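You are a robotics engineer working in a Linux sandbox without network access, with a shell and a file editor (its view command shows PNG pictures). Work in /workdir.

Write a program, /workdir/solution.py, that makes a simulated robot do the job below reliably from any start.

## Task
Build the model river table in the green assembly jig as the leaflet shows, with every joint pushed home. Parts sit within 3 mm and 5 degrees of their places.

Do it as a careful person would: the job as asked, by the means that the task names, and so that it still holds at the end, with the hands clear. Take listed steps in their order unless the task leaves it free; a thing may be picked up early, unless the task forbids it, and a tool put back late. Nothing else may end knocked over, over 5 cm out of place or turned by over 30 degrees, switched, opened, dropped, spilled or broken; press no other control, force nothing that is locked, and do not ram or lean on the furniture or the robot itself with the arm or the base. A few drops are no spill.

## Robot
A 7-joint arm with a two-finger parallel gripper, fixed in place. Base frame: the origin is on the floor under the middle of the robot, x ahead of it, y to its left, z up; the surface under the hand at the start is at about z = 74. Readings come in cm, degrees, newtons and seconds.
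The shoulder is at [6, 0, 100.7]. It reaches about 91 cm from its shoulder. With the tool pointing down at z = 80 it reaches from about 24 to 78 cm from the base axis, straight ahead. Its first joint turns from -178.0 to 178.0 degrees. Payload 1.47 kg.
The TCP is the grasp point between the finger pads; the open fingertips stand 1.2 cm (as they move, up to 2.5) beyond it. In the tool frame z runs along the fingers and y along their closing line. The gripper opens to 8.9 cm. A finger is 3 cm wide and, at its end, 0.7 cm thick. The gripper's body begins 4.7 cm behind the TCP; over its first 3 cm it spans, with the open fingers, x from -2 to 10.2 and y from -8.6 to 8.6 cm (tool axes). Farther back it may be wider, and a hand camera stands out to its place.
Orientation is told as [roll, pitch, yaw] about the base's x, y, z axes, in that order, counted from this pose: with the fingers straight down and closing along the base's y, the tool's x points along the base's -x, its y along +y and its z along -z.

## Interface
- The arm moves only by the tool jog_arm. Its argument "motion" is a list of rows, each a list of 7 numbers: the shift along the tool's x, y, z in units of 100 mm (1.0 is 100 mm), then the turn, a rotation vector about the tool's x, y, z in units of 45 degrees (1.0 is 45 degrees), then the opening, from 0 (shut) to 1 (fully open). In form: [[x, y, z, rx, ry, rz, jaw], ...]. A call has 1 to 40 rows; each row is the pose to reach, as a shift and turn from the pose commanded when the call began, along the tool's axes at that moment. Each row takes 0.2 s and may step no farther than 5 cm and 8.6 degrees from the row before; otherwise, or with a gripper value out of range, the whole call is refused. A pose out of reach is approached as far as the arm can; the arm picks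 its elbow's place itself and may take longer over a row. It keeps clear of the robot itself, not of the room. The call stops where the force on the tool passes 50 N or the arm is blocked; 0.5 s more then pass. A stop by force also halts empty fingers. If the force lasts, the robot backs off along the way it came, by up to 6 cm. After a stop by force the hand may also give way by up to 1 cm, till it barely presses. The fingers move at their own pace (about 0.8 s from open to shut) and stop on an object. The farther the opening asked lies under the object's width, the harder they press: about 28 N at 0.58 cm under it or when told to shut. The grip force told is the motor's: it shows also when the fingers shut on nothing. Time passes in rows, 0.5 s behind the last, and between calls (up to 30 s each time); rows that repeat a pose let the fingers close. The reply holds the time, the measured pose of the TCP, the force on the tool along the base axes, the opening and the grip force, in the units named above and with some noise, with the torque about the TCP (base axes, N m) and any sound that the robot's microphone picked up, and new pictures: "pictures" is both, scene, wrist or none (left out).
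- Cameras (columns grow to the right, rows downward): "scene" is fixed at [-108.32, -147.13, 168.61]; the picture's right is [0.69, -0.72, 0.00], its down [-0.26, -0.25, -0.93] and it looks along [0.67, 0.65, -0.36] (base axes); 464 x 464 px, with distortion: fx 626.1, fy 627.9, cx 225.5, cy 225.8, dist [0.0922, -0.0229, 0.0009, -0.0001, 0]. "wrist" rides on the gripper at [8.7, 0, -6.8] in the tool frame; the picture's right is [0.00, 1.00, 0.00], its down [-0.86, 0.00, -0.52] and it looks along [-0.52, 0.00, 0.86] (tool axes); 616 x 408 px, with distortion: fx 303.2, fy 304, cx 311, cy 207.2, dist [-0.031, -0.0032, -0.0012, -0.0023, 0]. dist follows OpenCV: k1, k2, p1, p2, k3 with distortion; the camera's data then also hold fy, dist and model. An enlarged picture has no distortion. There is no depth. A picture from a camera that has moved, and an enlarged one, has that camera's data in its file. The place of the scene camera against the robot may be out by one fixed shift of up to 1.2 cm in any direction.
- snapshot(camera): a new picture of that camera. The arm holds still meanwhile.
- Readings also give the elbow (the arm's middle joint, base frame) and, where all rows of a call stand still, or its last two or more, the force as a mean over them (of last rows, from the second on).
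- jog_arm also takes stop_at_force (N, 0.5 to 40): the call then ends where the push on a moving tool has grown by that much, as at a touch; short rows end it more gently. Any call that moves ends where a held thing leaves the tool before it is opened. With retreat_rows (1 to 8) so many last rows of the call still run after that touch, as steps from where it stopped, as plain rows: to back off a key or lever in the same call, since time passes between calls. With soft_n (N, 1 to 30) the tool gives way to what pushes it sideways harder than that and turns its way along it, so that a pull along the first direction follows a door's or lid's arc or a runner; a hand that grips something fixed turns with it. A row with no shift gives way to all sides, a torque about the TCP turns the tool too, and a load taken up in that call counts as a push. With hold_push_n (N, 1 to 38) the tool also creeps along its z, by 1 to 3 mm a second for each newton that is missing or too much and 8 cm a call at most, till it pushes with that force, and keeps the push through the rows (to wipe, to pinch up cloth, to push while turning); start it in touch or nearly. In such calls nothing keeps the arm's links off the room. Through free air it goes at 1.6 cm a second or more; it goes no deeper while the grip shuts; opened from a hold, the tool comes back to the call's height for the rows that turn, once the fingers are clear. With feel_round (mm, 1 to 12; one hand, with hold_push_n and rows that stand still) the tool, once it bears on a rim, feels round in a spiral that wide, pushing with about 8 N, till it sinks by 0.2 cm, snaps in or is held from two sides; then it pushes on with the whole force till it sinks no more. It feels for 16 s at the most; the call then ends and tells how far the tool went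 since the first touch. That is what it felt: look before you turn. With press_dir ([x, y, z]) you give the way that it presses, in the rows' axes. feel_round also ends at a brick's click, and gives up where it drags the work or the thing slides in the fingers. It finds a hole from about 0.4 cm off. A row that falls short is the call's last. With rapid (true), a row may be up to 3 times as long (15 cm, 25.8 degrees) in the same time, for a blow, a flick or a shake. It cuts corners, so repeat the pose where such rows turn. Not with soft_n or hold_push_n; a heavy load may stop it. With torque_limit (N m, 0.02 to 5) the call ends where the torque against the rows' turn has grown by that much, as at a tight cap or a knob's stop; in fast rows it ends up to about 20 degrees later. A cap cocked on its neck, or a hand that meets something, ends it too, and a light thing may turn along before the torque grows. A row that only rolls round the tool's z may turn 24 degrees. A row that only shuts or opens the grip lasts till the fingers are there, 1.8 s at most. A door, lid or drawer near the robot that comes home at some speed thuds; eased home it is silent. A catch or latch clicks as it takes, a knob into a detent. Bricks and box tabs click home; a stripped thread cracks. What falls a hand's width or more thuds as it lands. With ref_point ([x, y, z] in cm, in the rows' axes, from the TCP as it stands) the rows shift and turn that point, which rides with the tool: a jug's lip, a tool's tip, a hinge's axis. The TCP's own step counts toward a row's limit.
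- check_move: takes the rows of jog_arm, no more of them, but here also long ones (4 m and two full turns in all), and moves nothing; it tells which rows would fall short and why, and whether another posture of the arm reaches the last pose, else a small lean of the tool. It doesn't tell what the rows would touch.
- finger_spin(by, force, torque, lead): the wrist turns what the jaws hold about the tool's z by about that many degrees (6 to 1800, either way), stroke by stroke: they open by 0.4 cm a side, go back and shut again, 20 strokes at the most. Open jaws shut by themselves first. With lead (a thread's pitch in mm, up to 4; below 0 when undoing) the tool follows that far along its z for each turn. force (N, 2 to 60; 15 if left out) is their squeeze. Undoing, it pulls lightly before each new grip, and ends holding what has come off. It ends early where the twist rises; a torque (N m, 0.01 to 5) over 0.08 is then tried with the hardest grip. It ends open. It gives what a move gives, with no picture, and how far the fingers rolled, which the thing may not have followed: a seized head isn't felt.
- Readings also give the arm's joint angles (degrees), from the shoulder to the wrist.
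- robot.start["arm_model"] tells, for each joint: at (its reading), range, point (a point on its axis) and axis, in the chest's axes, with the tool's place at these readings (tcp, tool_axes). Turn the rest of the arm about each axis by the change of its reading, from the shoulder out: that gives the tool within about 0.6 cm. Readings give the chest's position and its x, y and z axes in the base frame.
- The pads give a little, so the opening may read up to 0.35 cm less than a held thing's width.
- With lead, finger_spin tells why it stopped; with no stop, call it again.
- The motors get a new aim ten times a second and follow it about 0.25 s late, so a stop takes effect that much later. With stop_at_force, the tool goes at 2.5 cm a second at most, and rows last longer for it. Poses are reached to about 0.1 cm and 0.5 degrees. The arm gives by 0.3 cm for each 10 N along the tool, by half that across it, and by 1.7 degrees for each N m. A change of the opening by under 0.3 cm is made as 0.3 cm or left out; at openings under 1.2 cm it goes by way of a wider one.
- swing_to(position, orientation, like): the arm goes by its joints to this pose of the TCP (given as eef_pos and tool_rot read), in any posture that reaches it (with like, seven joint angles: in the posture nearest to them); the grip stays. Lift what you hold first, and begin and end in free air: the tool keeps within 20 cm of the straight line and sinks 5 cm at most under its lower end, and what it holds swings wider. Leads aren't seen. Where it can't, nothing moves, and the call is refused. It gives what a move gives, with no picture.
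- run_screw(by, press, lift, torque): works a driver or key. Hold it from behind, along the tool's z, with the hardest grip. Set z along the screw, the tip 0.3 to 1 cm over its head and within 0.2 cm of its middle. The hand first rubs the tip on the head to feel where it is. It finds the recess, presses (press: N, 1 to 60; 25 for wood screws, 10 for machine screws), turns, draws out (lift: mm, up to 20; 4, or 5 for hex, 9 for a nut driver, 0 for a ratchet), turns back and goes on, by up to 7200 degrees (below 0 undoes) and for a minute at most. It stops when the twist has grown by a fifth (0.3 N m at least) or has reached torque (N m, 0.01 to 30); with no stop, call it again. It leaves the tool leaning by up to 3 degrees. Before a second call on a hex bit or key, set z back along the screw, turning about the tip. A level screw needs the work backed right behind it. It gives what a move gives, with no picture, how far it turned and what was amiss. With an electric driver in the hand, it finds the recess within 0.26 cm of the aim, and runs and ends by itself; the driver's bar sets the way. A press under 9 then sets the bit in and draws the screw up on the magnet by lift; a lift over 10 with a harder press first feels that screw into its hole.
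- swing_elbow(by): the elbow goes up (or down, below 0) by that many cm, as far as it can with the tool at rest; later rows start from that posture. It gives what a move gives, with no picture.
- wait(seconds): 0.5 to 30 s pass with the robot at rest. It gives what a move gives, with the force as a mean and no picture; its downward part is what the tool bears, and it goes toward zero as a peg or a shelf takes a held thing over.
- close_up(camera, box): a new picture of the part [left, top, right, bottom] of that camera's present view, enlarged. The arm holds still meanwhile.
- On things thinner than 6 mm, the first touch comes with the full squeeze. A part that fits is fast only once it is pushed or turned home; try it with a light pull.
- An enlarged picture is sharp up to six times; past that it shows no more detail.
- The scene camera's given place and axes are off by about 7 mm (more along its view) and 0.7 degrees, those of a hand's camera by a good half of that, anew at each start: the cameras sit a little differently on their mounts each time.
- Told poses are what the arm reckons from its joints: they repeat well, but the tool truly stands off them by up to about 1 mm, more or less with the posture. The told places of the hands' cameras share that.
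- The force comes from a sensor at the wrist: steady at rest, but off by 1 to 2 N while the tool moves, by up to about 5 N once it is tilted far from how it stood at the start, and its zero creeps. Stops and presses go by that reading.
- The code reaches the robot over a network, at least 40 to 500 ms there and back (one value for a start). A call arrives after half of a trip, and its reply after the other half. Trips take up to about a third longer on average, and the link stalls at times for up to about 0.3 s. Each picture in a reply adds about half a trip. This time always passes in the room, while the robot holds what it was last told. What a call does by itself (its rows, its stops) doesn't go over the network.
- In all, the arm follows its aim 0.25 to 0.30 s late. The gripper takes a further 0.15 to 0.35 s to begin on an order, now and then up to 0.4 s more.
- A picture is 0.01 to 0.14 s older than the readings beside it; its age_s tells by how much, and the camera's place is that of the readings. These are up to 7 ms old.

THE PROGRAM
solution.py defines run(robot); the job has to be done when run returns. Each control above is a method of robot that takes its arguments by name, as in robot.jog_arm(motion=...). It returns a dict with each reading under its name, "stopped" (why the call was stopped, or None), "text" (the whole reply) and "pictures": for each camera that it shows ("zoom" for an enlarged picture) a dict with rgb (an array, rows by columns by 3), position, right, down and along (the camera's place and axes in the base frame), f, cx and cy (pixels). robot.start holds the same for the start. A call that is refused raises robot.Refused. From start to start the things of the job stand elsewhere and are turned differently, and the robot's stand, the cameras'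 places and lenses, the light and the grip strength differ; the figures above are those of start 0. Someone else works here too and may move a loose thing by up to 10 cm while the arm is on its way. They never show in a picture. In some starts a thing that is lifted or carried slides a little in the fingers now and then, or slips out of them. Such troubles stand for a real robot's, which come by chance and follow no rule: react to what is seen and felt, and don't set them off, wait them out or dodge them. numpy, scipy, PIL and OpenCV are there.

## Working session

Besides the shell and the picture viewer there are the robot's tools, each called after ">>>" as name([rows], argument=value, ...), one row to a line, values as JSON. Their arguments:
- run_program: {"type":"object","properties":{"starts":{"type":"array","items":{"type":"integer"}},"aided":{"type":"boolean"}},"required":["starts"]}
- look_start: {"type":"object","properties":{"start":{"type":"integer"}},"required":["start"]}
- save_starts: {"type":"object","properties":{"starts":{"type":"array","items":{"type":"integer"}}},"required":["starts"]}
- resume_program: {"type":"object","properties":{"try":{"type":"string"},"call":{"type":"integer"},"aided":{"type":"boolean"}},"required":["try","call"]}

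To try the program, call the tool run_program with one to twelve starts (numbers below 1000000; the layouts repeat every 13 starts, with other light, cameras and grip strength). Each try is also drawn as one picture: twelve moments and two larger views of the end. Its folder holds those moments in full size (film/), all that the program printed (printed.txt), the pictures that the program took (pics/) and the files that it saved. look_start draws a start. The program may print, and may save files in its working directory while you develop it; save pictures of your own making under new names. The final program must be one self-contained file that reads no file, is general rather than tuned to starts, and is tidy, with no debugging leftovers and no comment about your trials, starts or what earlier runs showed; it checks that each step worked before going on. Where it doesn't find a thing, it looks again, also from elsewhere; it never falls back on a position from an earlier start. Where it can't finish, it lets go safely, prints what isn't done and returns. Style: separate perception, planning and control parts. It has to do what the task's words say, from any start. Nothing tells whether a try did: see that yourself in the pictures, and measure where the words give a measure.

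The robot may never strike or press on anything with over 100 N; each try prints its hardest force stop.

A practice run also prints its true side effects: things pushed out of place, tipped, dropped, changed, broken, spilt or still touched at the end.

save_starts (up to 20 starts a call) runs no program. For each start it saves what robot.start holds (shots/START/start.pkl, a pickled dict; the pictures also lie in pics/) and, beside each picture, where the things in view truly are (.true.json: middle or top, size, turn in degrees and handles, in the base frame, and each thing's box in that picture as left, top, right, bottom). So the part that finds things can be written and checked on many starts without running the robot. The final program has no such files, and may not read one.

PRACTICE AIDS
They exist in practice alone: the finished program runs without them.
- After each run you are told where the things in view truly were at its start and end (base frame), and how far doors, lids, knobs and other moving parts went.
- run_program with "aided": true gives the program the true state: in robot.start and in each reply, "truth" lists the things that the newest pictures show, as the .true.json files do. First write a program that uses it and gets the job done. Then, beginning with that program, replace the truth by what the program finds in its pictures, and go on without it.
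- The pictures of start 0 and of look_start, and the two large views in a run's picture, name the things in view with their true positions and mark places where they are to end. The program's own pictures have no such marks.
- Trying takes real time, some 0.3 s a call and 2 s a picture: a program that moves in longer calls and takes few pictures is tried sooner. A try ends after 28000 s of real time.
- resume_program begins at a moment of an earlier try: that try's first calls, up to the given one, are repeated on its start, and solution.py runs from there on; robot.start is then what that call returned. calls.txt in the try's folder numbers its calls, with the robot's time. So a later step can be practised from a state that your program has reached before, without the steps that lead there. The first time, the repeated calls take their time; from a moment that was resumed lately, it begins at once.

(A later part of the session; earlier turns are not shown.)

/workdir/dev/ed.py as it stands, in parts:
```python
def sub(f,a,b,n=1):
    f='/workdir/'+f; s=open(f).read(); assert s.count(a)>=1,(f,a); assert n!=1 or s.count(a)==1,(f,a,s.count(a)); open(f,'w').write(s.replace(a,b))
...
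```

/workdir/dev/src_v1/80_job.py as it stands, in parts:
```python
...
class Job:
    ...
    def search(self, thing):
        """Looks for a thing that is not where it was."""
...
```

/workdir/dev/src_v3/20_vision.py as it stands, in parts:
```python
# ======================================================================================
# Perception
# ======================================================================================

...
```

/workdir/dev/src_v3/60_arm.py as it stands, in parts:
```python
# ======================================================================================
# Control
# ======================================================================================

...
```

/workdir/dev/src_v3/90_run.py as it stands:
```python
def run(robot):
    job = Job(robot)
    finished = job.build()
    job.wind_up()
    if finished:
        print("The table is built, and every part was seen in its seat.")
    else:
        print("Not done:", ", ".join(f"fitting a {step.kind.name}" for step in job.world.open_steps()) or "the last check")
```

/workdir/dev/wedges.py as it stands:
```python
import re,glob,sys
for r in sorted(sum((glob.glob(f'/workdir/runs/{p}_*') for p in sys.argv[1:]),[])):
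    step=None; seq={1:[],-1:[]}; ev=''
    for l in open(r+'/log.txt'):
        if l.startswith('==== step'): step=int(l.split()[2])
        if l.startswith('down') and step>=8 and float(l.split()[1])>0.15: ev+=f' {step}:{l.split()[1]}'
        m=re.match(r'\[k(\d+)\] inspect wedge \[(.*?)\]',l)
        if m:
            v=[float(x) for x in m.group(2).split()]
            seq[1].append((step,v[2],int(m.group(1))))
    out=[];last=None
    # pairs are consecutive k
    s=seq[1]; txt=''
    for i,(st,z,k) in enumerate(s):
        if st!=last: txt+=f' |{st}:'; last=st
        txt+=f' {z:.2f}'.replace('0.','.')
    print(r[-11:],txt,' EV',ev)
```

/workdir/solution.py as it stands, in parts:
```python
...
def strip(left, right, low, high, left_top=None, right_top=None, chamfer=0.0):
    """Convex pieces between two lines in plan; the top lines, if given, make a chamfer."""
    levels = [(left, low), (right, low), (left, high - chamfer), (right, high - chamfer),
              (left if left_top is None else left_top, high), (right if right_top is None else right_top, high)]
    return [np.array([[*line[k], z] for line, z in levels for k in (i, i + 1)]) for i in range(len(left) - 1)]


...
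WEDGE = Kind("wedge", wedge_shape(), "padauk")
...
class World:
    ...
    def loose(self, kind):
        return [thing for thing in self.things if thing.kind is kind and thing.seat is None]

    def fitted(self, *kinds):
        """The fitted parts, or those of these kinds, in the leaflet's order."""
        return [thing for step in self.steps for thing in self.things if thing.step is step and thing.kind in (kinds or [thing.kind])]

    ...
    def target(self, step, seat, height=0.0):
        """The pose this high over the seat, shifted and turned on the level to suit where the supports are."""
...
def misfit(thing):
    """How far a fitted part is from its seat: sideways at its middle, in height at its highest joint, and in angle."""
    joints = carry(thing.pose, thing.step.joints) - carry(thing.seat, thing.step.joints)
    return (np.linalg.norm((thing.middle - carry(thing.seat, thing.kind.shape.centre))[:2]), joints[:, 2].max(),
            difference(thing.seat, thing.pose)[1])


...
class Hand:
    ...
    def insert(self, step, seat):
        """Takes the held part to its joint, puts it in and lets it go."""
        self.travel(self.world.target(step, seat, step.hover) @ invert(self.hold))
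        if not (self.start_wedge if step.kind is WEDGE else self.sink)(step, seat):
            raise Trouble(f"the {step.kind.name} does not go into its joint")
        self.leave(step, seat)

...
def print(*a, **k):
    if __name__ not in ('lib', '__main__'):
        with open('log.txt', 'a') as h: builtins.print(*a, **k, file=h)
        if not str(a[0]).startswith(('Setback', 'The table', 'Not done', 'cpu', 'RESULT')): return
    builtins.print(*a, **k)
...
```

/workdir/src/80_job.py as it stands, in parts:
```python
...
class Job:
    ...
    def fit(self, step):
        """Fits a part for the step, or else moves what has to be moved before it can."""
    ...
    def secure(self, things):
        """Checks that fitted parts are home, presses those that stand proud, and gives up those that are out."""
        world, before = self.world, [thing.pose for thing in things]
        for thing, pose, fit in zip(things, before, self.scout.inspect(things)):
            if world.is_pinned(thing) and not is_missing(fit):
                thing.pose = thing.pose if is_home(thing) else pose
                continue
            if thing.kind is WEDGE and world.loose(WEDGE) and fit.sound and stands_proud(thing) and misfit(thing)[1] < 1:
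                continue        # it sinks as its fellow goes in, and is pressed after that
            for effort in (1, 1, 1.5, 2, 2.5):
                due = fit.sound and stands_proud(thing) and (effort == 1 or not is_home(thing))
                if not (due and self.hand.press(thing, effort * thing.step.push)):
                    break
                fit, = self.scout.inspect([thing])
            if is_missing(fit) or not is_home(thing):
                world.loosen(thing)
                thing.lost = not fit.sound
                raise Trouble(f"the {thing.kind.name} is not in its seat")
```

```bash
cd /workdir; cat src/25_detect.py src/30_locate.py src/40_kinematics.py
```

```text
# Each material's tint against the grey bench (log red/green, log blue/green), and its scatter.
TINTS = {"bench": (0.0, 0.0, 0.05), "green": (-0.12, -0.115, 0.055), "cherry": (0.39, -0.28, 0.09),
         "maple": (0.09, -0.17, 0.075), "oak": (0.15, -0.23, 0.06), "padauk": (0.66, -0.24, 0.14),
         "walnut": (0.26, -0.16, 0.105), "resin": (-0.42, 0.42, 0.33), "paper": (0.0, 0.0, 0.12)}


def bench_tint(shot):
    """The commonest nearly grey colour of a picture taken over the bench."""
    colours = shot.colours().reshape(-1, 3)
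    tints = colours[(np.abs(colours[:, :2]) < 0.2).all(1) & (np.abs(colours[:, 2] - np.log(135)) < 0.3), :2]
    tint = np.median(tints, axis=0)
    for radius in (0.1, 0.05, 0.03):
        tint = np.median(tints[np.linalg.norm(tints - tint, axis=1) < radius], axis=0)
    return tint


def likeness(shot, material, tint):
    """For each pixel, from 0 to 1, how much it looks like the material."""
    colours = shot.colours()
    *wanted, scatter = TINTS[material]
    score = np.exp(-(np.square(colours[..., :2] - tint - wanted).sum(2) / scatter ** 2) ** 2 / 8)
    if material == "paper":
        score = cv2.morphologyEx(score * np.clip((colours[..., 2] - np.log(120)) / 0.6, 0, 1), cv2.MORPH_CLOSE, np.ones((5, 5)))
    return score.astype(np.float32)


def kinship(shot, material, tint):
    """For each pixel, from 0 to 1, whether it could be the material in any light: wood is warm, resin blue."""
    colours = shot.colours()
    warmth = (colours[..., 0] - colours[..., 1] - tint[0] + tint[1]) * np.sign(np.subtract(*TINTS[material][:2]))
    return np.clip((warmth - 0.08) / 0.1, 0, 1).astype(np.float32)


class PlanView:
    """Pictures laid onto level planes over a square of the bench."""
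    CELL = 0.3

    def __init__(self, shots, tint, middle, half):
        self.shots, self.tint = shots, tint
        self.origin = np.asarray(middle[:2]) - half
        steps = np.arange(0, 2 * half, self.CELL)
        self.grid = np.stack(np.meshgrid(steps, steps), axis=-1) + self.origin

    def cells(self, points):
        return (points[..., :2] - self.origin) / self.CELL

    def layer(self, material, height):
        """The likeness to the material at this height, steep and near views counting most."""
        points = np.dstack([self.grid, np.full(self.grid.shape[:2], height)])
        total, weights = np.zeros(points.shape[:2]), np.full(points.shape[:2], 1e-9)
        for shot in self.shots:
            coarse = points[::4, ::4]
            seen = shot.sees(coarse.reshape(-1, 3)).reshape(coarse.shape[:2])
            seen = np.kron(ndimage.binary_erosion(seen, border_value=1), np.ones((4, 4)))[:len(points), :len(points)]
            weight = seen * ((shot.eye[2] - height) / np.linalg.norm(points - shot.eye, axis=2)) ** 12
            total += weight * sample(likeness(shot, material, self.tint), shot.project(points)[0])
            weights += weight
        return (total / weights).astype(np.float32)

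    @classmethod
    def outline(cls, pieces, half):
        """The pieces seen from above, in a square picture about their origin."""
        mask = np.zeros((2 * half + 1, 2 * half + 1), np.uint8)
        for piece in pieces:
            corners = np.round((piece[:, :2] / cls.CELL + half) * 16).astype(np.int32)
            cv2.fillConvexPoly(mask, cv2.convexHull(corners), 1, shift=4)
        return mask

    def matches(self, kind, known, count):
        """The best places for a thing that stands upright on the bench, apart from the known things."""
        shape = kind.shape
        rest = shift(z=BENCH - shape.vertices[:, 2].min())
        layer = self.layer(kind.material, BENCH + min(shape.size[2], 1.6))
        for corners in Boxes.joined(thing.boxes for thing in known if thing.kind not in (LEAFLET, LEG, WEDGE)).corners().reshape(-1, 8, 3):
            cv2.fillConvexPoly(layer, cv2.convexHull(self.cells(corners).round().astype(np.int32)), 0)
        radius = np.linalg.norm(shape.vertices[:, :2], axis=1).max()
        half = int(radius / self.CELL) + 5
        best, best_angle = np.zeros_like(layer), np.zeros_like(layer)
        for angle in np.arange(0, 180 if kind.symmetric else 360, min(10, 50 / radius)):
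            inside = self.outline([carry(turn(z=angle), piece) for piece in shape.pieces], half)
            ring = cv2.dilate(inside, np.ones((7, 7))) - cv2.dilate(inside, np.ones((3, 3)))
            score = cv2.filter2D(layer, -1, inside / inside.sum() - ring / ring.sum(), borderType=cv2.BORDER_CONSTANT)
            best_angle[score > best] = angle
            best = np.maximum(best, score)
        found = []
        while len(found) < count and best.max() > 0.18:
            row, column = np.unravel_index(best.argmax(), best.shape)
            found.append((best.max(), shift(*self.grid[row, column]) @ turn(z=best_angle[row, column]) @ rest))
            cv2.circle(best, (int(column), int(row)), int(max(2.0, 0.25 * radius) / self.CELL), 0, -1)
        return found


class SpaceView:
    """Cells of the space over a square of the bench, each with how surely something unknown of one material fills it."""

    def __init__(self, shots, tint, material, known, possible, middle, half, cell):
        self.cell, self.origin = cell, np.r_[middle[:2] - half, BENCH - cell / 2]
        across, up = np.arange(0, 2 * half, cell), np.arange(0, 28, cell)
        self.grid = np.stack(np.meshgrid(across, across, up, indexing="ij"), axis=-1) + self.origin
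        twins = [thing for thing in known if np.allclose(TINTS[thing.kind.material][:2], TINTS[material][:2], atol=min(0.3, 2.2 * TINTS[material][2]))]
        solid = [thing.boxes for thing in known if thing.kind is not LEAFLET]
        views, empty, strange = np.zeros((3,) + self.grid.shape[:3], np.float32)
        for shot in shots:
            unexplained = shot.depths(Boxes.joined(thing.boxes for thing in twins).grown(0.25)) > 500
            maps = np.dstack([shot.depths(Boxes.joined([shot.fingers] + solid)),
                              cv2.dilate(kinship(shot, material, tint), np.ones((2, 2))),
                              cv2.dilate(likeness(shot, material, tint), np.ones((3, 3))) * unexplained])
            for k, slab in enumerate(self.grid):
                pixels, depth = shot.project(slab)
                farthest, akin, like = sample(maps, pixels).transpose(2, 0, 1)
                seen = shot.covers(pixels) & (depth < farthest + 0.3)
                views[k] += seen
                empty[k] += seen * (1 - akin)
                strange[k] += seen * like
        self.filled = np.exp(-1.2 * empty) * (0.3 + 0.7 * np.minimum(1, strange / np.maximum(2.5, 0.6 * views)))
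        span = int(4.5 / cell)
        above = ndimage.uniform_filter((self.filled > 0.45).astype(np.float32), 2 * span + 1, mode="nearest", origin=(0, 0, -span))
        self.filled *= np.clip((0.5 - above) / 0.15, 0, 1)      # no part fills so much; that is a wall or the floor
        self.filled *= np.array([possible(slab) & (slab[..., 2] > BENCH) for slab in self.grid])

    def clear(self, point, radius):
        self.filled *= np.linalg.norm(self.grid - point, axis=-1) > radius

    def places(self, shape, count=120):
        """Poses in which the shape covers the filled cells well, with their scores; the best first."""
        random = np.random.default_rng(0)
        filling = shape.filling(150, random) - shape.centre
        seeds, filled = self.grid[self.filled > 0.7], ndimage.gaussian_filter(self.filled, 0.6)

        def scores(centres, rotations):
            cells = (centres[:, None] + filling @ rotations.transpose(0, 2, 1) - self.origin) / self.cell
            return ndimage.map_coordinates(filled, cells.transpose(2, 0, 1), order=1).mean(1)
        if len(seeds) < 3:
            return []
        centres = random.choice(seeds, 80 * count)
        rotations = Rotation.from_quat(random.normal(size=(len(centres), 4))).as_matrix()
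        best = scores(centres, rotations)
        kept = np.argsort(-best)[:count]
        centres, rotations, best = centres[kept], rotations[kept], best[kept]
        for scale in np.geomspace(2.0, 0.15, 400):
            steps = scale * random.normal(size=(count, 6)) * (random.random((count, 6)) < 0.4)
            moved = centres + np.einsum("nij,nj->ni", rotations, steps[:, :3])
            turned = rotations @ Rotation.from_rotvec(steps[:, 3:] / shape.size.max() * 2).as_matrix()
            tried = scores(moved, turned)
            better = tried > best
            centres[better], rotations[better], best[better] = moved[better], turned[better], tried[better]
        return [(best[k], make_pose(centres[k], rotations[k]) @ shift(*-shape.centre)) for k in np.argsort(-best)]


def nearest_shots(shots, point, count):
    seeing = [shot for shot in shots if shot.sees(point[None])[0]]
    return sorted(seeing, key=lambda shot: np.linalg.norm(shot.eye - point))[:count]


# Leeways: how far a pose may be off along and about x, y and z; for a held part in the tool's axes.
ON_BENCH = (1.0, 1.0, 0.08, 0.1, 0.1, 6.0)
UNCALIBRATED = (1.0, 1.0, 0.3, 0.3, 0.3, 5.0)
IN_SLOT = (0.5, 0.5, 0.05, 2.0, 2.0, 3.0)
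IN_PLACE = (0.15, 0.15, 0.15, 1.5, 1.5, 1.5)
ASKEW = (0.5, 0.5, 0.5, 5.0, 5.0, 4.0)
FIRM_IN_HAND = (0.06, 0.06, 0.04, 0.3, 0.2, 1.0)
SUNK_IN_HAND = (0.06, 0.06, 0.6, 0.3, 0.2, 1.0)
LOOSE_IN_HAND = (0.5, 0.1, 0.5, 0.5, 5.0, 1.5)
ANYHOW = (0.7, 0.7, 0.7, 12.0, 12.0, 12.0)
# Ways in which a part may have slid in the fingers: aside, down, and swung.
SLIDES = [*itertools.product((0,), (0, 0.7, 1.4, 2.1), (0, -5, 5, -11, 11, -20, 20, -30, 30)),
          *itertools.product((-0.7, 0.7), (0, 0.7), (0, -6, 6))]


@dataclass(eq=False)
class Thing:
    kind: Kind
    pose: np.ndarray
    step: "Step" = None         # once it is fitted: its step of the leaflet,
    seat: np.ndarray = None     # and the pose that the leaflet gives it
    lost: bool = False          # it has left the pose and has to be looked for
    moves: int = 0              # how often it has been put somewhere else on the bench
    misses: tuple = ()          # the fingertips' poses at which the hand failed to take it

    @property
    def boxes(self):
        return self.kind.shape.boxes.at(self.pose)

    @property
    def middle(self):
        return carry(self.pose, self.kind.shape.centre)


def occluding(others, thing):
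    """The shapes and poses of those near enough to hide some of the thing."""
    return [(other.kind.shape, other.pose) for other in others if other is not thing and other.boxes.gap_to(thing.boxes, 12) < 12]


def refit(thing, shots, others, leeway, reach, about=None, guess=None):
    """Fits a thing first in the wide pictures, then in the enlarged ones."""
    shape, occluders, guess = thing.kind.shape, occluding(others, thing), thing.pose if guess is None else guess
    wide, enlarged = ([shot for shot in shots if shot.enlarged is which] for which in (False, True))
    rough = fit_pose(shape, guess, wide, leeway, reach, occluders, about)
    fine = fit_pose(shape, guess, enlarged, leeway, 0.2, occluders, about, rough.pose)
    return fine if fine.seen > 0.3 * rough.seen else rough


def clearly_better(fit, other):
    return other.support < 0.8 * fit.support or other.weakest < 0.65 * fit.weakest or (fit.sound and not other.sound)


def fit_held(thing, tool, shots, others, least, likely):
    """A held part's pose: where it was in the fingers, unless the pictures show that it has sunk or swung.

    A right pose should have the support `least`; failing that, the `likely` poses are tried too.
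    """
    about = invert(thing.pose) @ tool
    firm = best = refit(thing, shots, others, FIRM_IN_HAND, 0.2, about)
    if thing.kind is WEDGE and best.support > least and best.weakest > 0.42:
        return best             # seen from one side only, so small a part would also fit a little nearer, on its bevels
    for leeway, reach in ((SUNK_IN_HAND, 0.8), (LOOSE_IN_HAND, 0.2), (LOOSE_IN_HAND, 0.6)):
        fit = refit(thing, shots, others, leeway, reach, about, best.pose)
        best = fit if clearly_better(fit, best) else best
    doubtful = thing.kind not in (LEG, WEDGE) and (best is not firm or best.weakest < 0.45)
    if doubtful or best.support < max(least, 0.55) or not best.sound:
        guesses = [tool @ shift(aside, 0, sunk) @ turn(y=swung) @ invert(about) for aside, sunk, swung in SLIDES]
        fit = max((refit(thing, shots, others, LOOSE_IN_HAND, 0.6, about, guess) for guess in guesses + likely), key=lambda fit: fit.merit)
        best = fit if clearly_better(fit, best) or (best is not firm and fit.merit > best.merit + 0.15) else best
    return best


def fit_in_place(thing, shots, others):
    """A fitted part's pose: where it was left, unless the pictures show it higher up or askew."""
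    best = refit(thing, shots, others, IN_PLACE, 0.5)
    if best.support > 0.75:
        return best
    guesses = [shift(z=height) @ thing.seat for height in np.arange(0, thing.step.entry + 0.5, 0.6)]
    fit = best_first([refit(thing, shots, others, ASKEW, 0.7, guess=guess) for guess in guesses])[0]
    return fit if clearly_better(fit, best) and fit.support * fit.seen > 0.8 * best.support * best.seen else best


def on_bench(kind, attitude, point):
    """The pose in which a thing has this attitude and rests on the bench with its middle over the point."""
    corners, middle = carry(attitude, kind.shape.vertices), carry(attitude, kind.shape.centre)
    return shift(*(point[:2] - middle[:2]), BENCH - corners[:, 2].min()) @ attitude


def squared(kind, pose, distance, angle):
    """The pose flat on the bench that lies within this distance and angle of the given one, or None."""
    up = max(-kind.shape.bases @ pose[:3, :3].T, key=lambda normal: normal[2])
    tilt, middle = np.degrees(np.arccos(min(1.0, up[2]))), carry(pose, kind.shape.centre)
    flat = on_bench(kind, turn(*unit(np.cross(up, (0, 0, 1))) * tilt) @ pose, middle)
    return flat if tilt < angle and abs(carry(flat, kind.shape.centre)[2] - middle[2]) < distance else None


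def fit_flat(thing, pose, shots, others, reach):
    """Fits a thing that rests on the bench, on the same face as in the pose."""
    return refit(thing, shots, others, ON_BENCH, reach, invert(pose) @ shift(*carry(pose, thing.kind.shape.centre)), pose)


def fit_loose(thing, shots, others):
    """A loose thing's pose, near the one it was last seen in."""
    flat = squared(thing.kind, thing.pose, 0.45, max(2.5, 40 / thing.kind.shape.size.max()))
    if flat is not None:
        best = fit_flat(thing, flat, shots, others, 0.9)
    else:
        best = refit(thing, shots, others, IN_SLOT if thing.kind in (LEG, WEDGE) and thing.pose[2, 2] > 0.99 else IN_PLACE, 0.9)
    if not (best.sound and best.support > 0.7):
        fit = refit(thing, shots, others, ASKEW, 0.9)
        best = fit if clearly_better(fit, best) else best
    if best.sound and thing.kind in TOP_TESTS:
        flipped = best.pose @ shift(z=2.2 if thing.kind is STRETCHER else 1.6) @ turn(x=180)
        votes = [TOP_TESTS[thing.kind](pose, shots, occluding(others, thing)) for pose in (best.pose, flipped)]
        best.pose = flipped if votes[1] > votes[0] + 0.1 else best.pose
    return best


def long_slots_shown(pose, shots, occluders):
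    """Above 0 if the pictures show the stretcher's slots as long as they are in its top; below 0 if shorter."""
    vote = 0.0
    for shot, end in itertools.product(shots, (-1, 1)):
        points = carry(pose, [(end * x, 0, 2.2) for x in (10.6, 11.34, 11.9)])
        if shot.enlarged and shot.sees(points).all() and in_sight(shot.eye, points, [(STRETCHER.shape, pose)] + occluders).all():
            slot, telling, solid = sample(shot.log_image(1), shot.project(points)[0][None])[0]
            vote += np.linalg.norm(telling - solid) - 0.35 * np.linalg.norm(slot - solid)
    return vote


def dowels_shown(pose, shots, occluders):
    """Above 0 if the pictures show the ends of the bearer's dowels; below 0 if they ought to and don't."""
    ends, high = copy.copy(BEARER.shape), BEARER.shape.points[:, 2] > 3
    ends.points, ends.tangents = ends.points[high], ends.tangents[high]
    fit = fit_pose(ends, pose, shots, FIRM_IN_HAND, 0.2, occluders)
    return (fit.support - 0.3) * fit.seen


TOP_TESTS = {STRETCHER: long_slots_shown, BEARER: dowels_shown}     # by their edges alone, these also fit upside down


def alike(kind, first, second, distance, angle):
    middle = shift(*kind.shape.centre)
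    return any(np.less(difference(first @ middle, second @ turn(z=half) @ middle), (distance, angle)).all() for half in (0, 180)[:1 + kind.symmetric])


def fit_anyhow(thing, poses, places, shots, others):
    """Fits of a part from the poses, and from each of the different good places as it is and laid flat; the best first."""
    kind, flats, askew = thing.kind, [], []
    for score, pose in places:
        if score > 0.7 * places[0][0]:
            for guesses, guess in ((flats, squared(kind, pose, 1.0, 40)), (askew, pose)):
                if guess is not None and not any(alike(kind, guess, other, 1.0, 18) for other in guesses):
                    guesses.append(guess)
    fits = [fit_loose(Thing(kind, pose), shots, others) for pose in poses]
    fits += [fit_flat(Thing(kind, guess), guess, shots, others, 0.9) for guess in flats[:8]]
    fits += [refit(Thing(kind, guess), shots, others, ANYHOW, 0.9) for guess in askew[:20]]
    return best_first([fit for fit in fits if carry(fit.pose, kind.shape.vertices)[:, 2].min() > BENCH - 0.3])


def best_first(fits):
    """Fits by their support; one that hides most of the part behind other things proves little."""
    most = max((fit.seen for fit in fits), default=0.0)
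    return sorted(fits, key=lambda fit: -fit.support * min(fit.seen, 0.4 * most))


def identify(plan, wanted, known, calibrated):
    """Finds up to the wanted number of each kind on the bench, apart from the known things."""
    leeway, least, candidates = (ON_BENCH, 0.52, []) if calibrated else (UNCALIBRATED, 0.3, [])
    for kind, count in wanted.items():
        for score, pose in plan.matches(kind, known, 3 * count + 6 * (kind.material == "cherry")):
            shots = nearest_shots(plan.shots, pose[:3, 3], 3)
            fit = max((fit_pose(kind.shape, guess, shots, leeway, 0.9) for guess in turned_about(kind, pose)), key=lambda fit: fit.support)
            level = shift(*fit.pose[:2, 3], pose[2, 3]) @ turn(z=heading(fit.pose[:3, 0]))
            candidates.append((score * fit.support, fit, Thing(kind, level)))
    found = []
    for merit, fit, thing in sorted(candidates, key=lambda candidate: -candidate[0]):
        missing = wanted[thing.kind] - sum(other.kind is thing.kind for other in found)
        free = all(thing.boxes.gap_to(other.boxes) > -0.7 for other in known + found)
        if merit > 0.15 and fit.support > least and missing and free:
            log("identified", thing.kind.name, thing.middle, merit, fit.support, fit.weakest)
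            found.append(thing)
    return found


def turned_about(kind, pose):
    """The pose and, for a thing whose ends differ, the one with the ends swapped."""
    middle = shift(*kind.shape.centre)
    return [pose] if kind.symmetric else [pose, pose @ middle @ turn(z=180) @ invert(middle)]


def find_leaflet(plan, jig):
    """The leaflet stands behind the jig; its lower edge is where white paper meets the bench."""
    layer = plan.layer("paper", BENCH)
    half, best = int(26 / plan.CELL), (0.0, None)
    behind = carry(invert(jig), np.dstack([plan.grid, np.zeros(layer.shape)]))
    allowed = (behind[..., 1] > 6) & (behind[..., 1] < 35) & (np.abs(behind[..., 0]) < 30)
    for angle in heading(jig[:3, 0]) + np.arange(-30, 31, 2):
        def patch(*corners):
            mask = plan.outline([carry(turn(z=angle), box_corners(*corners))], half)
            return mask / mask.sum()
        kernel = (patch((-21, 0, 0), (21, 1.5, 0)) - 0.8 * patch((-21, -2, 0), (21, -0.3, 0))
                  - 0.1 * (patch((-24, 0, 0), (-21.5, 1.5, 0)) + patch((21.5, 0, 0), (24, 1.5, 0))))
        score = cv2.filter2D(layer, -1, kernel) * allowed
        cell = np.unravel_index(score.argmax(), score.shape)
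        if score[cell] > best[0]:
            best = (score[cell], shift(*plan.grid[cell], BENCH) @ turn(z=angle))
    return [Thing(LEAFLET, best[1])] if best[0] > 0.2 else []


def find_clutter(plan, things):
    """Small boxes over whatever is neither bare bench nor one of the things."""
    grid = plan.grid[::4, ::4]
    points = np.c_[grid.reshape(-1, 2), np.full(grid[..., 0].size, BENCH)]
    known = Boxes.joined(thing.boxes for thing in things).grown(1.0)
    bare, looks = np.zeros(len(points)), np.zeros(len(points))
    for shot in plan.shots:
        seen = shot.sees(points)
        seen[seen] = ~known.hide(shot.eye, points[seen])
        bare[seen] += sample(likeness(shot, "bench", plan.tint), shot.project(points[seen])[0])
        looks[seen] += 1
    odd = ndimage.binary_opening((bare < 0.3 * looks).reshape(grid.shape[:2]), np.ones((2, 2)))
    return Boxes.spanning([[point - (0.6, 0.6, 0), point + (0.6, 0.6, 2)] for point in points[odd.ravel()]])


HOLDER_SLOTS = [(LEG, -7.5, 90), (LEG, -2.5, 90), (WEDGE, 2.8, 0), (WEDGE, 7.2, 0)]


def slotted(holder):
    return [Thing(kind, holder.pose @ shift(x, 0, 0.8) @ turn(z=angle)) for kind, x, angle in HOLDER_SLOTS]


def holder_contents(shots, holder, tint):
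    """The legs and wedges that stand in the slotted block; the red wedges tell its two ends apart."""
    def redness(pose):
        tops = carry(pose, [(x, 0, z) for kind, x, _ in HOLDER_SLOTS if kind is WEDGE for z in (3.0, 4.0, 5.0)])
        return sum(sample(likeness(shot, "padauk", tint), shot.project(tops)[0][None]).sum()
                   for shot in nearest_shots(shots, holder.middle, 3))
    holder.pose = max(holder.pose, holder.pose @ turn(z=180), key=redness)
    return slotted(holder)


def screw_cross(shot, expected, tint):
    """The pixel at the middle of the cross in the screw head near the expected point, or None."""
    pixel, depth = shot.project(expected)
    radius = 0.35 * shot.focal[0] / depth
    colours = shot.colours()
    metal = ndimage.binary_fill_holes(colours[..., 0] - tint[0] > -0.05)
    labels, _ = ndimage.label(ndimage.binary_opening(metal, iterations=max(1, int(0.15 * radius))))
    areas = np.bincount(labels.ravel()) / (np.pi * radius ** 2)
    heads = [labels == label for label in np.nonzero((areas > 0.4) & (areas < 1.8))[0] if label]
    heads = [head for head in heads if np.linalg.norm(ndimage.center_of_mass(head)[::-1] - pixel) < 4 * radius]
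    if len(heads) != 1:
        return None
    brush = cv2.getStructuringElement(cv2.MORPH_ELLIPSE, (int(0.6 * radius) | 1,) * 2)
    grooves = cv2.morphologyEx(colours[..., 2], cv2.MORPH_BLACKHAT, brush)
    grooves *= ndimage.binary_erosion(heads[0], iterations=max(1, int(0.15 * radius)))
    if grooves.max() < 0.3:
        return None
    return np.array(ndimage.center_of_mass(np.clip((grooves / grooves.max() - 0.3) / 0.3, 0, 1))[::-1])


def calibrate(views, jig):
    """The errors of the camera's mount and of the joints' zeros, the jig's pose, and by how much each sighting is missed.

    Each view is a list of (shot, screw, pixel) sightings; its told pose is allowed a small error of its own.
    """
    def misses(unknowns):
        zero_errors, (mount_twist, jig_twist, *slips) = unknowns[:7], unknowns[7:].reshape(-1, 6)
        mount_error, screws, errors = pose_of(mount_twist), carry(jig @ pose_of(jig_twist), JIG_SCREWS), []
        for view, slip in zip(views, slips):
            for shot, screw, pixel in view:
                local = carry(invert(shot.told @ pose_of(shot.jacobian @ zero_errors + slip) @ shot.mount @ mount_error), screws[screw])
                errors.append(local[:2] - local[2] * (pixel - shot.middle) / shot.focal)
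        return np.array(errors)
    leeway = np.concatenate([(0.02, 0.1, 0.05, 0.1, 0.1, 0.1, 0.05), (0.4,) * 6, (2, 2, 0.03, 0.02, 0.02, 5)] + [(0.015,) * 6] * len(views))
    scaled = np.zeros(leeway.size)
    for scale in (20, 3):
        scaled = least_squares(lambda x: np.r_[misses(x * leeway).ravel() / 0.007, x], scaled, loss="cauchy", f_scale=scale).x
    unknowns = scaled * leeway
    log("slips", unknowns[19:].reshape(-1, 6).std(0) * 10, unknowns[:7])
    return pose_of(unknowns[7:13]), unknowns[:7], jig @ pose_of(unknowns[13:19]), np.linalg.norm(misses(unknowns), axis=1)


# ======================================================================================
# Planning
# ======================================================================================

class Kinematics:
    """The arm's joints, with the elbow kept straight above the line to the hand."""
    STRAIGHTEST_ELBOW = 36

    def __init__(self, start):
        model = start["arm_model"]
        chest = make_pose(start["chest position"], np.transpose(start["chest axes"]))
        self.reference, self.limits = np.array(model["at"]), np.array(model["range"])
        self.points, self.axes = carry(chest, model["point"]), unit(np.array(model["axis"]) @ chest[:3, :3].T)
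        self.tool = chest @ make_pose(model["tcp"], np.transpose(model["tool_axes"]))
        self.shoulder = self.points[1]
        self.wrist = carry(invert(self.tool), self.points[5])
        self.stretch = np.linalg.norm(np.diff(self.points[[1, 3, 5]], axis=0), axis=1).sum()

    def forward(self, joints):
        """The tool's pose, and a point on and the direction of each joint's axis."""
        rotation, offset, points, axes = np.eye(3), np.zeros(3), [], []
        for point, axis, angle in zip(self.points, self.axes, np.radians(joints - self.reference)):
            points.append(rotation @ point + offset)
            axes.append(rotation @ axis)
            rotation = rotation @ cv2.Rodrigues(axis * angle)[0]
            offset = points[-1] - rotation @ point
        return make_pose(offset, rotation) @ self.tool, np.array(points), np.array(axes)

    def jacobian(self, joints):
        """The tool's shift and turn, in its own axes, for one degree at each joint."""
        tool, points, axes = self.forward(np.asarray(joints))
        return np.c_[np.radians(np.cross(axes, tool[:3, 3] - points)) @ tool[:3, :3], axes @ tool[:3, :3]].T

    def polar(self, pose):
        """Distance from and direction about the shoulder's upright axis."""
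        out = pose[:2, 3] - self.shoulder[:2]
        return np.linalg.norm(out), heading(out)

    def posture(self, pose):
        """Joint angles that reach the pose with room to spare at each joint, or None."""
        if np.linalg.norm(carry(pose, (0, 0, self.wrist[2])) - self.shoulder) > self.stretch + np.linalg.norm(self.wrist[:2]):
            return None
        azimuth = self.polar(pose)[1]
        joints = np.array([azimuth, 10, 0, 100, 0, 70, wrap(azimuth + 90 - heading(-pose[:3, 1]))])
        for _ in range(40):
            reached, points, axes = self.forward(joints)
            error = np.r_[(pose[:3, 3] - reached[:3, 3]) / 30, cv2.Rodrigues(pose[:3, :3] @ reached[:3, :3].T)[0].ravel()]
            if np.linalg.norm(error) < 5e-4:
                joints[6] = wrap(joints[6])
                spare = np.array([5, 5, 5, 5, 5, 5, 15])
                inside = (joints > self.limits[:, 0] + spare) & (joints < self.limits[:, 1] - spare)
                return joints if inside.all() and joints[3] > self.STRAIGHTEST_ELBOW else None
            jacobian = np.r_[np.cross(axes, reached[:3, 3] - points).T / 30, axes.T]
            jacobian[:, 2] = 0
            step = jacobian.T @ np.linalg.solve(jacobian @ jacobian.T + 1e-4 * np.eye(6), error)
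            joints = joints + np.degrees(step) * min(1, 0.4 / np.abs(step).max())
        return None

    def forearm(self, joints):
        _, points, axes = self.forward(joints)
        elbow, wrist = points[3], points[5]
        along = unit(wrist - elbow)
        side = unit(np.cross(along, np.cross(axes[3], along)))
        return Boxes((elbow + wrist) / 2, np.c_[along, side, np.cross(along, side)],
                     (np.linalg.norm(wrist - elbow) / 2 + 5, 6.5, 6))
```

```bash
cd /workdir; cat > /tmp/e3.py <<'E'
import sys; sys.path.insert(0,'dev')
from ed import sub, between
sub('src/90_run.py','''        print("The table is built, and every part was seen in its seat.")''','''        heights = " and ".join(f"{misfit(wedge)[1]:+.2f}" for wedge in job.world.fitted(WEDGE))
        print(f"The table is built. The wedges stand {heights} cm from their height in the leaflet.")''')
sub('src/20_vision.py','# Perception\n','# Perception: from pictures to the poses of things\n')
sub('src/40_kinematics.py','# Planning\n','# Planning: the leaflet\'s steps, grips, ways and views; nothing here moves the robot\n')
sub('src/60_arm.py','# Control\n','# Control: moving the arm, taking pictures, handling parts\n')
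sub('src/30_locate.py','''    for merit, fit, thing in sorted''','''    for merit, fit, thing in sorted''')
sub('src/80_job.py','''            if thing.kind is WEDGE and world.loose(WEDGE) and fit.sound''','''            if thing.kind is WEDGE and world.loose(WEDGE) and fit.sound''')
E
python3 /tmp/e3.py; cat > dev/mkfinal.py <<'E'
import glob,re,ast
parts=[open(f).read().strip('\n') for f in sorted(glob.glob('/workdir/src/[0-9]*.py'))]
lines=[l for l in '\n\n\n'.join(parts).split('\n') if not re.search(r'(?<![\w.])(log|keep|checkpoint)\(',l)]
text='\n'.join(lines)+'\n'
ast.parse(text)
open('/workdir/solution.py','w').write(text)
print(len(lines),'lines')
E
python3 dev/mkfinal.py; python3 -m pyflakes solution.py 2>&1 | head; python3 - <<'E'
import ast,re,collections,builtins
src=open('/workdir/solution.py').read(); t=ast.parse(src)
words=collections.Counter(re.findall(r'\w+',src))
for n in ast.walk(t):
    if isinstance(n,(ast.FunctionDef,ast.ClassDef)) and words[n.name]<2: print('unused def',n.name)
    if isinstance(n,ast.FunctionDef):
        st={x.id for x in ast.walk(n) if isinstance(x,ast.Name) and isinstance(x.ctx,ast.Store)}|{a.arg for a in n.args.args}
        ld={x.id for x in ast.walk(n) if isinstance(x,ast.Name) and isinstance(x.ctx,ast.Load)}|{x.target.id for x in ast.walk(n) if isinstance(x,ast.AugAssign) and isinstance(x.target,ast.Name)}
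        u=st-ld-{'_','self','cls'}
        if u: print('unused local',n.name,u)
for n in t.body:
    if isinstance(n,ast.Assign):
        for x in n.targets:
            if isinstance(x,ast.Name) and words[x.id]<2: print('unused const',x.id)
allst={x.id for x in ast.walk(t) if isinstance(x,ast.Name) and isinstance(x.ctx,ast.Store)}|{x.name for x in ast.walk(t) if isinstance(x,(ast.FunctionDef,ast.ClassDef,ast.ExceptHandler))}|{x.arg for x in ast.walk(t) if isinstance(x,ast.arg)}|{(a.asname or a.name) for x in ast.walk(t) if isinstance(x,(ast.Import,ast.ImportFrom)) for a in x.names}
print('undefined',{x.id for x in ast.walk(t) if isinstance(x,ast.Name) and isinstance(x.ctx,ast.Load)}-allst-set(dir(builtins)))
attrs=collections.Counter(x.attr for x in ast.walk(t) if isinstance(x,ast.Attribute) and isinstance(x.ctx,ast.Load))
print('attr never read',{x.attr for x in ast.walk(t) if isinstance(x,ast.Attribute) and isinstance(x.ctx,ast.Store)}-set(attrs))
L=src.split('\n')
print([(k,sum(len(l)>k for l in L)) for k in (120,130,140,150)])
for i,l in enumerate(L):
    if len(l)>146: print(i+1,len(l),l.strip()[:200])
E
grep -n '#' solution.py | grep -v '=====' | cut -c1-170
```

```text
2601 lines
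python3.13: No module named pyflakes
unused def run
undefined set()
attr never read set()
[(120, 108), (130, 45), (140, 16), (150, 4)]
728 151 twins = [thing for thing in known if np.allclose(TINTS[thing.kind.material][:2], TINTS[material][:2], atol=min(0.3, 2.2 * TINTS[material][2]))]
925 150 return any(np.less(difference(first @ middle, second @ turn(z=half) @ middle), (distance, angle)).all() for half in (0, 180)[:1 + kind.symmetric])
1269 157 return [pose for pose in poses if not any(other.kind is thing.kind and alike(thing.kind, pose, other.pose, 1.0, 18) for other in self.others(thing))]
1437 150 return bar((-2.2, 2.2), 2.6, 2.6) + [Handle(shift(x, 0, height / 2), (1.6, 2.6, height)) for x, height in ((0, 2.6), (-4.4, 2.2), (4.4, 2.2))]
1489 147 tool = shift(*(middle - contact)[:2], (tops - corners[..., 2].min(1)).min()) @ attitude @ FINGERS_DOWN @ shift(z=-fingertip(width))
1968 152 points = np.concatenate([carry(thing.pose, thing.kind.shape.points[visible_edges(thing.kind.shape, thing.pose, wide, occluding(others, thing))])
1978 154 WEDGE_TRIES = [(outward, sideways) for outward, aside in ((-0.19, 0), (-0.15, 0), (-0.11, 0), (-0.07, 0.05), (-0.03, 0.1), (0.02, 0.05), (0.08, 0.15))
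23:    weight = 1                  # how many setbacks it counts for
32:# Geometry
163:# Models: the parts, the jig and the hand. A part's x runs along it, z up from its foot.
279:TRESTLE = 9.5                   # from the jig's middle to each foot, leg and bearer
405:    symmetric: bool = True      # the same after half a turn about its z
423:# Perception: from pictures to the poses of things
507:    offsets: np.ndarray         # cm, at the point's distance
508:    strengths: np.ndarray       # 0 to 1
509:    slopes: np.ndarray          # change of the offset with the six numbers of the pose
510:    pixel: np.ndarray           # cm per pixel
546:    support: float = 0.0        # the share of the visible edges that the pictures show
547:    weakest: float = 0.0        # the same for the edges that fix the pose's worst backed direction
548:    seen: float = 0.0           # cm of visible edge
549:    spread: np.ndarray = None   # standard deviations of the six numbers of the pose
629:# Each material's tint against the grey bench (log red/green, log blue/green), and its scatter.
746:        self.filled *= np.clip((0.5 - above) / 0.15, 0, 1)      # no part fills so much; that is a wall or the floor
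783:# Leeways: how far a pose may be off along and about x, y and z; for a held part in the tool's axes.
793:# Ways in which a part may have slid in the fingers: aside, down, and swung.
802:    step: "Step" = None         # once it is fitted: its step of the leaflet,
803:    seat: np.ndarray = None     # and the pose that the leaflet gives it
804:    lost: bool = False          # it has left the pose and has to be looked for
805:    moves: int = 0              # how often it has been put somewhere else on the bench
806:    misses: tuple = ()          # the fingertips' poses at which the hand failed to take it
843:        return best             # seen from one side only, so small a part would also fit a little nearer, on its bevels
920:TOP_TESTS = {STRETCHER: long_slots_shown, BEARER: dowels_shown}     # by their edges alone, these also fit upside down
1065:# Planning: the leaflet's steps, grips, ways and views; nothing here moves the robot
1136:    support: Kind               # what it is joined to
1137:    joints: list                # where, in its own frame
1138:    pads: list                  # points of its top on which it can be pressed home
1139:    entry: float                # the height over its seat at which it meets its support
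1140:    overtravel: float = 0.2     # how far it is sent past its seat, to push it home
1141:    push: float = 8.0           # with this force at the most
1142:    spread: float = 0.0         # how far outward it is drawn once it is down, to leave the wedges something to pull in
1172:    lean = 0.0                  # of the trestle about the jig's x; one walnut half alone tips it in its feet
1180:        self.area = None        # the outline within which the bench is known to be
1181:        self.back = None        # how far behind the jig's middle it is known to go on
1359:    tool: np.ndarray                    # the tool's pose in the part's frame
1361:    settling: np.ndarray = np.eye(4)    # how the part moves, in its own frame, as the fingers shut
1456:# The attitudes in which a part stands on the bench, each with the number of times that it has to be
1457:# taken and tipped over by a quarter turn to get it upright. A long part goes by way of standing on end.
1826:# Control: moving the arm, taking pictures, handling parts
1932:        self.mount_readings = []    # how far the camera's told place on the tool lies from the usual one
1975:    STRETCH = 13                # rows of a long way after which the elbow and the hold are checked
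1977:    # Where a wedge is tried next if it lands on the stretcher: at least this far outward, and this far sideways.
1983:        self.held = None        # the part in the fingers,
1984:        self.hold = None        # its pose in the tool's frame,
1985:        self.width = 0.0        # its width between them,
1986:        self.origin = None      # the pose that it was taken from,
1987:        self.clarity = 0.0      # and the best support that pictures of this hold have had
2037:            self.line(shift(z=-0.3) @ goal, 0.1, stop_at_force=3)       # it lies so flat that the fingertips feel for the bench
2220:        thing.lost, push = True, float(np.clip(4 + arm.reading["contact_force"][2], 2, 9))     # the sensor is off when the tool leans
2442:# The job
2447:    SETBACKS = 10               # at one step
2448:    MOVES = 8                   # of one part from place to place on the bench
2449:    FRESH_STARTS = 3            # with the wedges
2457:        self.review_due = False     # all fitted parts have to be looked over before the work goes on
2458:        self.spread_due = False     # the legs have to be spread again before the wedges go in
2581:                continue        # it sinks as its fellow goes in, and is pressed after that
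```

```bash
cd /workdir; python3 dev/wedges.py 041 040 039 | cut -c1-170; awk 'length>140 && !/(^|[^.a-z_])(log|keep)\(/ {print FILENAME":"FNR": "$0}' src/*.py
```

```text
039_start31  |6: -.23 -.22 |7: .47 -.01 -.20 -.11 |9: -.23 -.13 |12: -.21 -.14  EV 
039_start37  |6: .39 .14 .02 |7: .02 .23 .14 .01 .14 .04 |9: .00 -.07 |12: -.05 -.15  EV 
039_start39  |6: -.53 -.47 |7: .49 .14 -.45 .01 |9: -.45 -.10 |12: -.52 -.10 -.53 -.10 -.11  EV 
039_start40  |6: -.44 -.48 |7: .52 .02 -.47 .05 |9: -.47 .02 -.48 -.01 |12: -.47 .01  EV 
039_start41  |6: .36 -.03 -.05 |7: -.08 .47 -.09 -.05 -.08 |9: -.04 -.11 |12: -.10 -.09  EV 
039_start42  |6: .30 .12 .13 |7: .13 .51 -.05 .19 -.05 .07 |8: .14 -.06 |9: .11 -.07 |12: .04 -.19  EV 
039_start43  |6: .46 -.03 -.02  EV 
039_start45  |6: .48 .16 .10 .11 |7: .11  EV 
039_start46  |6: .32 .05 .04 |7: .01 .50 .00 .04 -.02 |9: .01 -.00 |12: -.05 -.04  EV 
039_start47   EV 
039_start48  |6: .06 .13 |7: .12 .34 .04 .12 -.06 |9: .07 -.10 |12: -.18 -.19  EV  11:1.4
039_start49  |6: .43 .02 -.08 |7: -.08 .41 .01 -.09 .03 |9: -.10 -.03 |11: -.10 .01 |12: -.09 -.08 -.10 -.09  EV 
040_start50  |6: .46 .17 .12 .18 .10 |7: .03 .53 .21 .20 -.29 .10 |9: -.29 .04 |12: -.51 .22  EV 
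040_start51  |6: .43 -.02 -.05 |7: .30 .05 -.18 .01 |8: -.10 .01 |9: -.21 .03 |12: -.21 -.04  EV 
040_start52  |6: .21 .09 .09 |7: .12 -.31 .03 -.32 |9: -.02 -.40 |11: -.02 -.44 |12: -.15 -.46  EV  11:1.11 11:1.58 11:1.58 11:1.58 11:1.57 11:1.59 11:1.56 11:1.15 11:1.6
040_start53   EV 
040_start54  |6: .39 .04 -.02 |7: -.03 .43 .05 -.08 .05 |9: -.13 .00 |12: -.13 -.12  EV 
040_start55  |6: .31 -.02 -.09 |7: .55 .11 -.06 .03 |9: -.06 .09 -.05 .04 |12: -.03 .00  EV 
040_start56  |6: .36 .17 .02 .06 |7: .44 -.07 .03 -.06 |9: .04 -.05 |12: -.14 -.07 -.12 -.06  EV  9:0.2
040_start57   EV 
040_start58  |6: .51 .03 .05 |7: .41 .03 -.10 .04 |9: -.12 -.07 |11: .04 -.40 |12: .01 -.41  EV  10:1.85
040_start59  |6: .27 .03 .03 |7: .04 .47 .03 -.27 .03 |9: -.30 -.03 |11: -.26 .05 |12: -.38 -.04  EV 
040_start60  |6: .33 .16 .13 .14 |7: .39 -.02 -.14 -.03 |9: -.17 -.01 -.17 -.09 |12: -.19 -.15  EV 
040_start61  |6: .40 .07 .02 |7: .49 .01 -.00 -.05 |9: .00 -.03 |10: -.05 -.04 |12: -.08 -.10  EV 
041_start62  |6: .40 .38 |7: .38 .08 -.05 .07 |8: -.05 .08  EV 
041_start63  |6: .47 .49 |7: -.02 .39 -.04 .07 |9: -.15 -.37 |12: -.32 -.24  EV 
041_start64  |6: .41 .34 |7: .33 .43 -.08 .16 -.04 -.05 |9: -.07 -.01 -.14 -.08 |12: -.16 -.17  EV  11:1.33 11:1.33
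041_start65  |6: .54 .50 |7: -.16 .45 -.13 .10 |9: -.03 -.20 |12: .00 -.28  EV  11:1.4
041_start66  |6: .43 .40 |7: .23 -.03 .33 -.04 .19 .13 |9: .02 -.03 |12: -.02 -.16  EV 
041_start67  |6: .43 .40 |7: .20 .06 .29 .02 .17 .12 |9: .10 .03 |12: .08 -.02  EV 
041_start68  |6: .43 .41 |7: .51 -.02 -.13 -.02 |9: -.13 -.04 |12: -.14 -.13  EV 
041_start69  |6: .03 .04 |7: .22 .06 -.21 .04 |9: -.28 -.09 |10: -.27 -.07 |12: -.26 -.11  EV 
041_start70  |6: .37 .39 |7: .24 -.01 .38 -.06 .09 |9: .09 -.04 |12: .03 -.20  EV 
041_start71  |6: .40 .39 |7: .35 .11 .33 .00 .15 .15 |9: .12 .00 |12: .08 -.16 .04 -.20  EV 
041_start72  |6: .41 .38 |7: .16 .07 .23 .07 .14 .10 |9: .06 -.02 |12: -.05 -.05  EV 
041_start73  |6: .42 .45 |7: .44 -.22 .50 .08 -.39 -.04 |9: -.38 .06 |12: -.47 .02  EV 
src/20_vision.py:60:         flat = cv2.undistortPoints(((pixels - self.middle) / self.focal).reshape(-1, 1, 2), np.eye(3), np.array(self.distortion or [0.0] * 5))
src/20_vision.py:62:         return cv2.resize(np.minimum(hits, 1e3).reshape(pixels.shape[:2]).astype(np.float32), (width, height), interpolation=cv2.INTER_NEAREST)
src/25_detect.py:100:         twins = [thing for thing in known if np.allclose(TINTS[thing.kind.material][:2], TINTS[material][:2], atol=min(0.3, 2.2 * TINTS[material][2]))]
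src/30_locate.py:143:     return any(np.less(difference(first @ middle, second @ turn(z=half) @ middle), (distance, angle)).all() for half in (0, 180)[:1 + kind.symmetric])
src/45_plan.py:139:         return [pose for pose in poses if not any(other.kind is thing.kind and alike(thing.kind, pose, other.pose, 1.0, 18) for other in self.others(thing))]
src/45_plan.py:305:         return [handle for frame in frames for handle in (Handle(frame, (1.6, width, height)), Handle(frame @ turn(x=90), (1.6, height, width)))]
src/45_plan.py:307:         return bar((-2.2, 2.2), 2.6, 2.6) + [Handle(shift(x, 0, height / 2), (1.6, 2.6, height)) for x, height in ((0, 2.6), (-4.4, 2.2), (4.4, 2.2))]
src/45_plan.py:359:                 tool = shift(*(middle - contact)[:2], (tops - corners[..., 2].min(1)).min()) @ attitude @ FINGERS_DOWN @ shift(z=-fingertip(width))
src/45_plan.py:457:             if self.is_clear(goal, pose, gap, obstacles, load) and (arch := self.arch(self.overhead(goal), pose, gap, obstacles, load, step)):
src/45_plan.py:616:         around = Boxes.joined([world.clutter] + [other.boxes for other in world.others(thing)] + [other.boxes.grown(20) for other in away_from])
src/45_plan.py:675:         tools = [shift(*top) @ pinch(0, 0, 0, 0, yaw, lean) for lean in (0, -15, 15, -30, 30) for top in tops[:4] for yaw in range(0, 360, 30)]
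src/65_eye.py:43:         points = np.concatenate([carry(thing.pose, thing.kind.shape.points[visible_edges(thing.kind.shape, thing.pose, wide, occluding(others, thing))])
src/70_hand.py:6:     WEDGE_TRIES = [(outward, sideways) for outward, aside in ((-0.19, 0), (-0.15, 0), (-0.11, 0), (-0.07, 0.05), (-0.03, 0.1), (0.02, 0.05), (0.08, 0.15))
src/75_scout.py:164:             space = SpaceView(shots, self.eye.tint, thing.kind.material, world.others(thing), world.worth_searching, world.jig.middle, 72, 0.7)
src/75_scout.py:187:         places = SpaceView(shots, self.eye.tint, thing.kind.material, others, world.worth_searching, point, 25, 0.4).places(thing.kind.shape)
src/80_job.py:91:             firm = clasp and not thing.misses and bite(thing.kind, clasp[0].shut, clasp[0].width) > min(0.7, 0.6 * thing.kind.shape.size.min())
```

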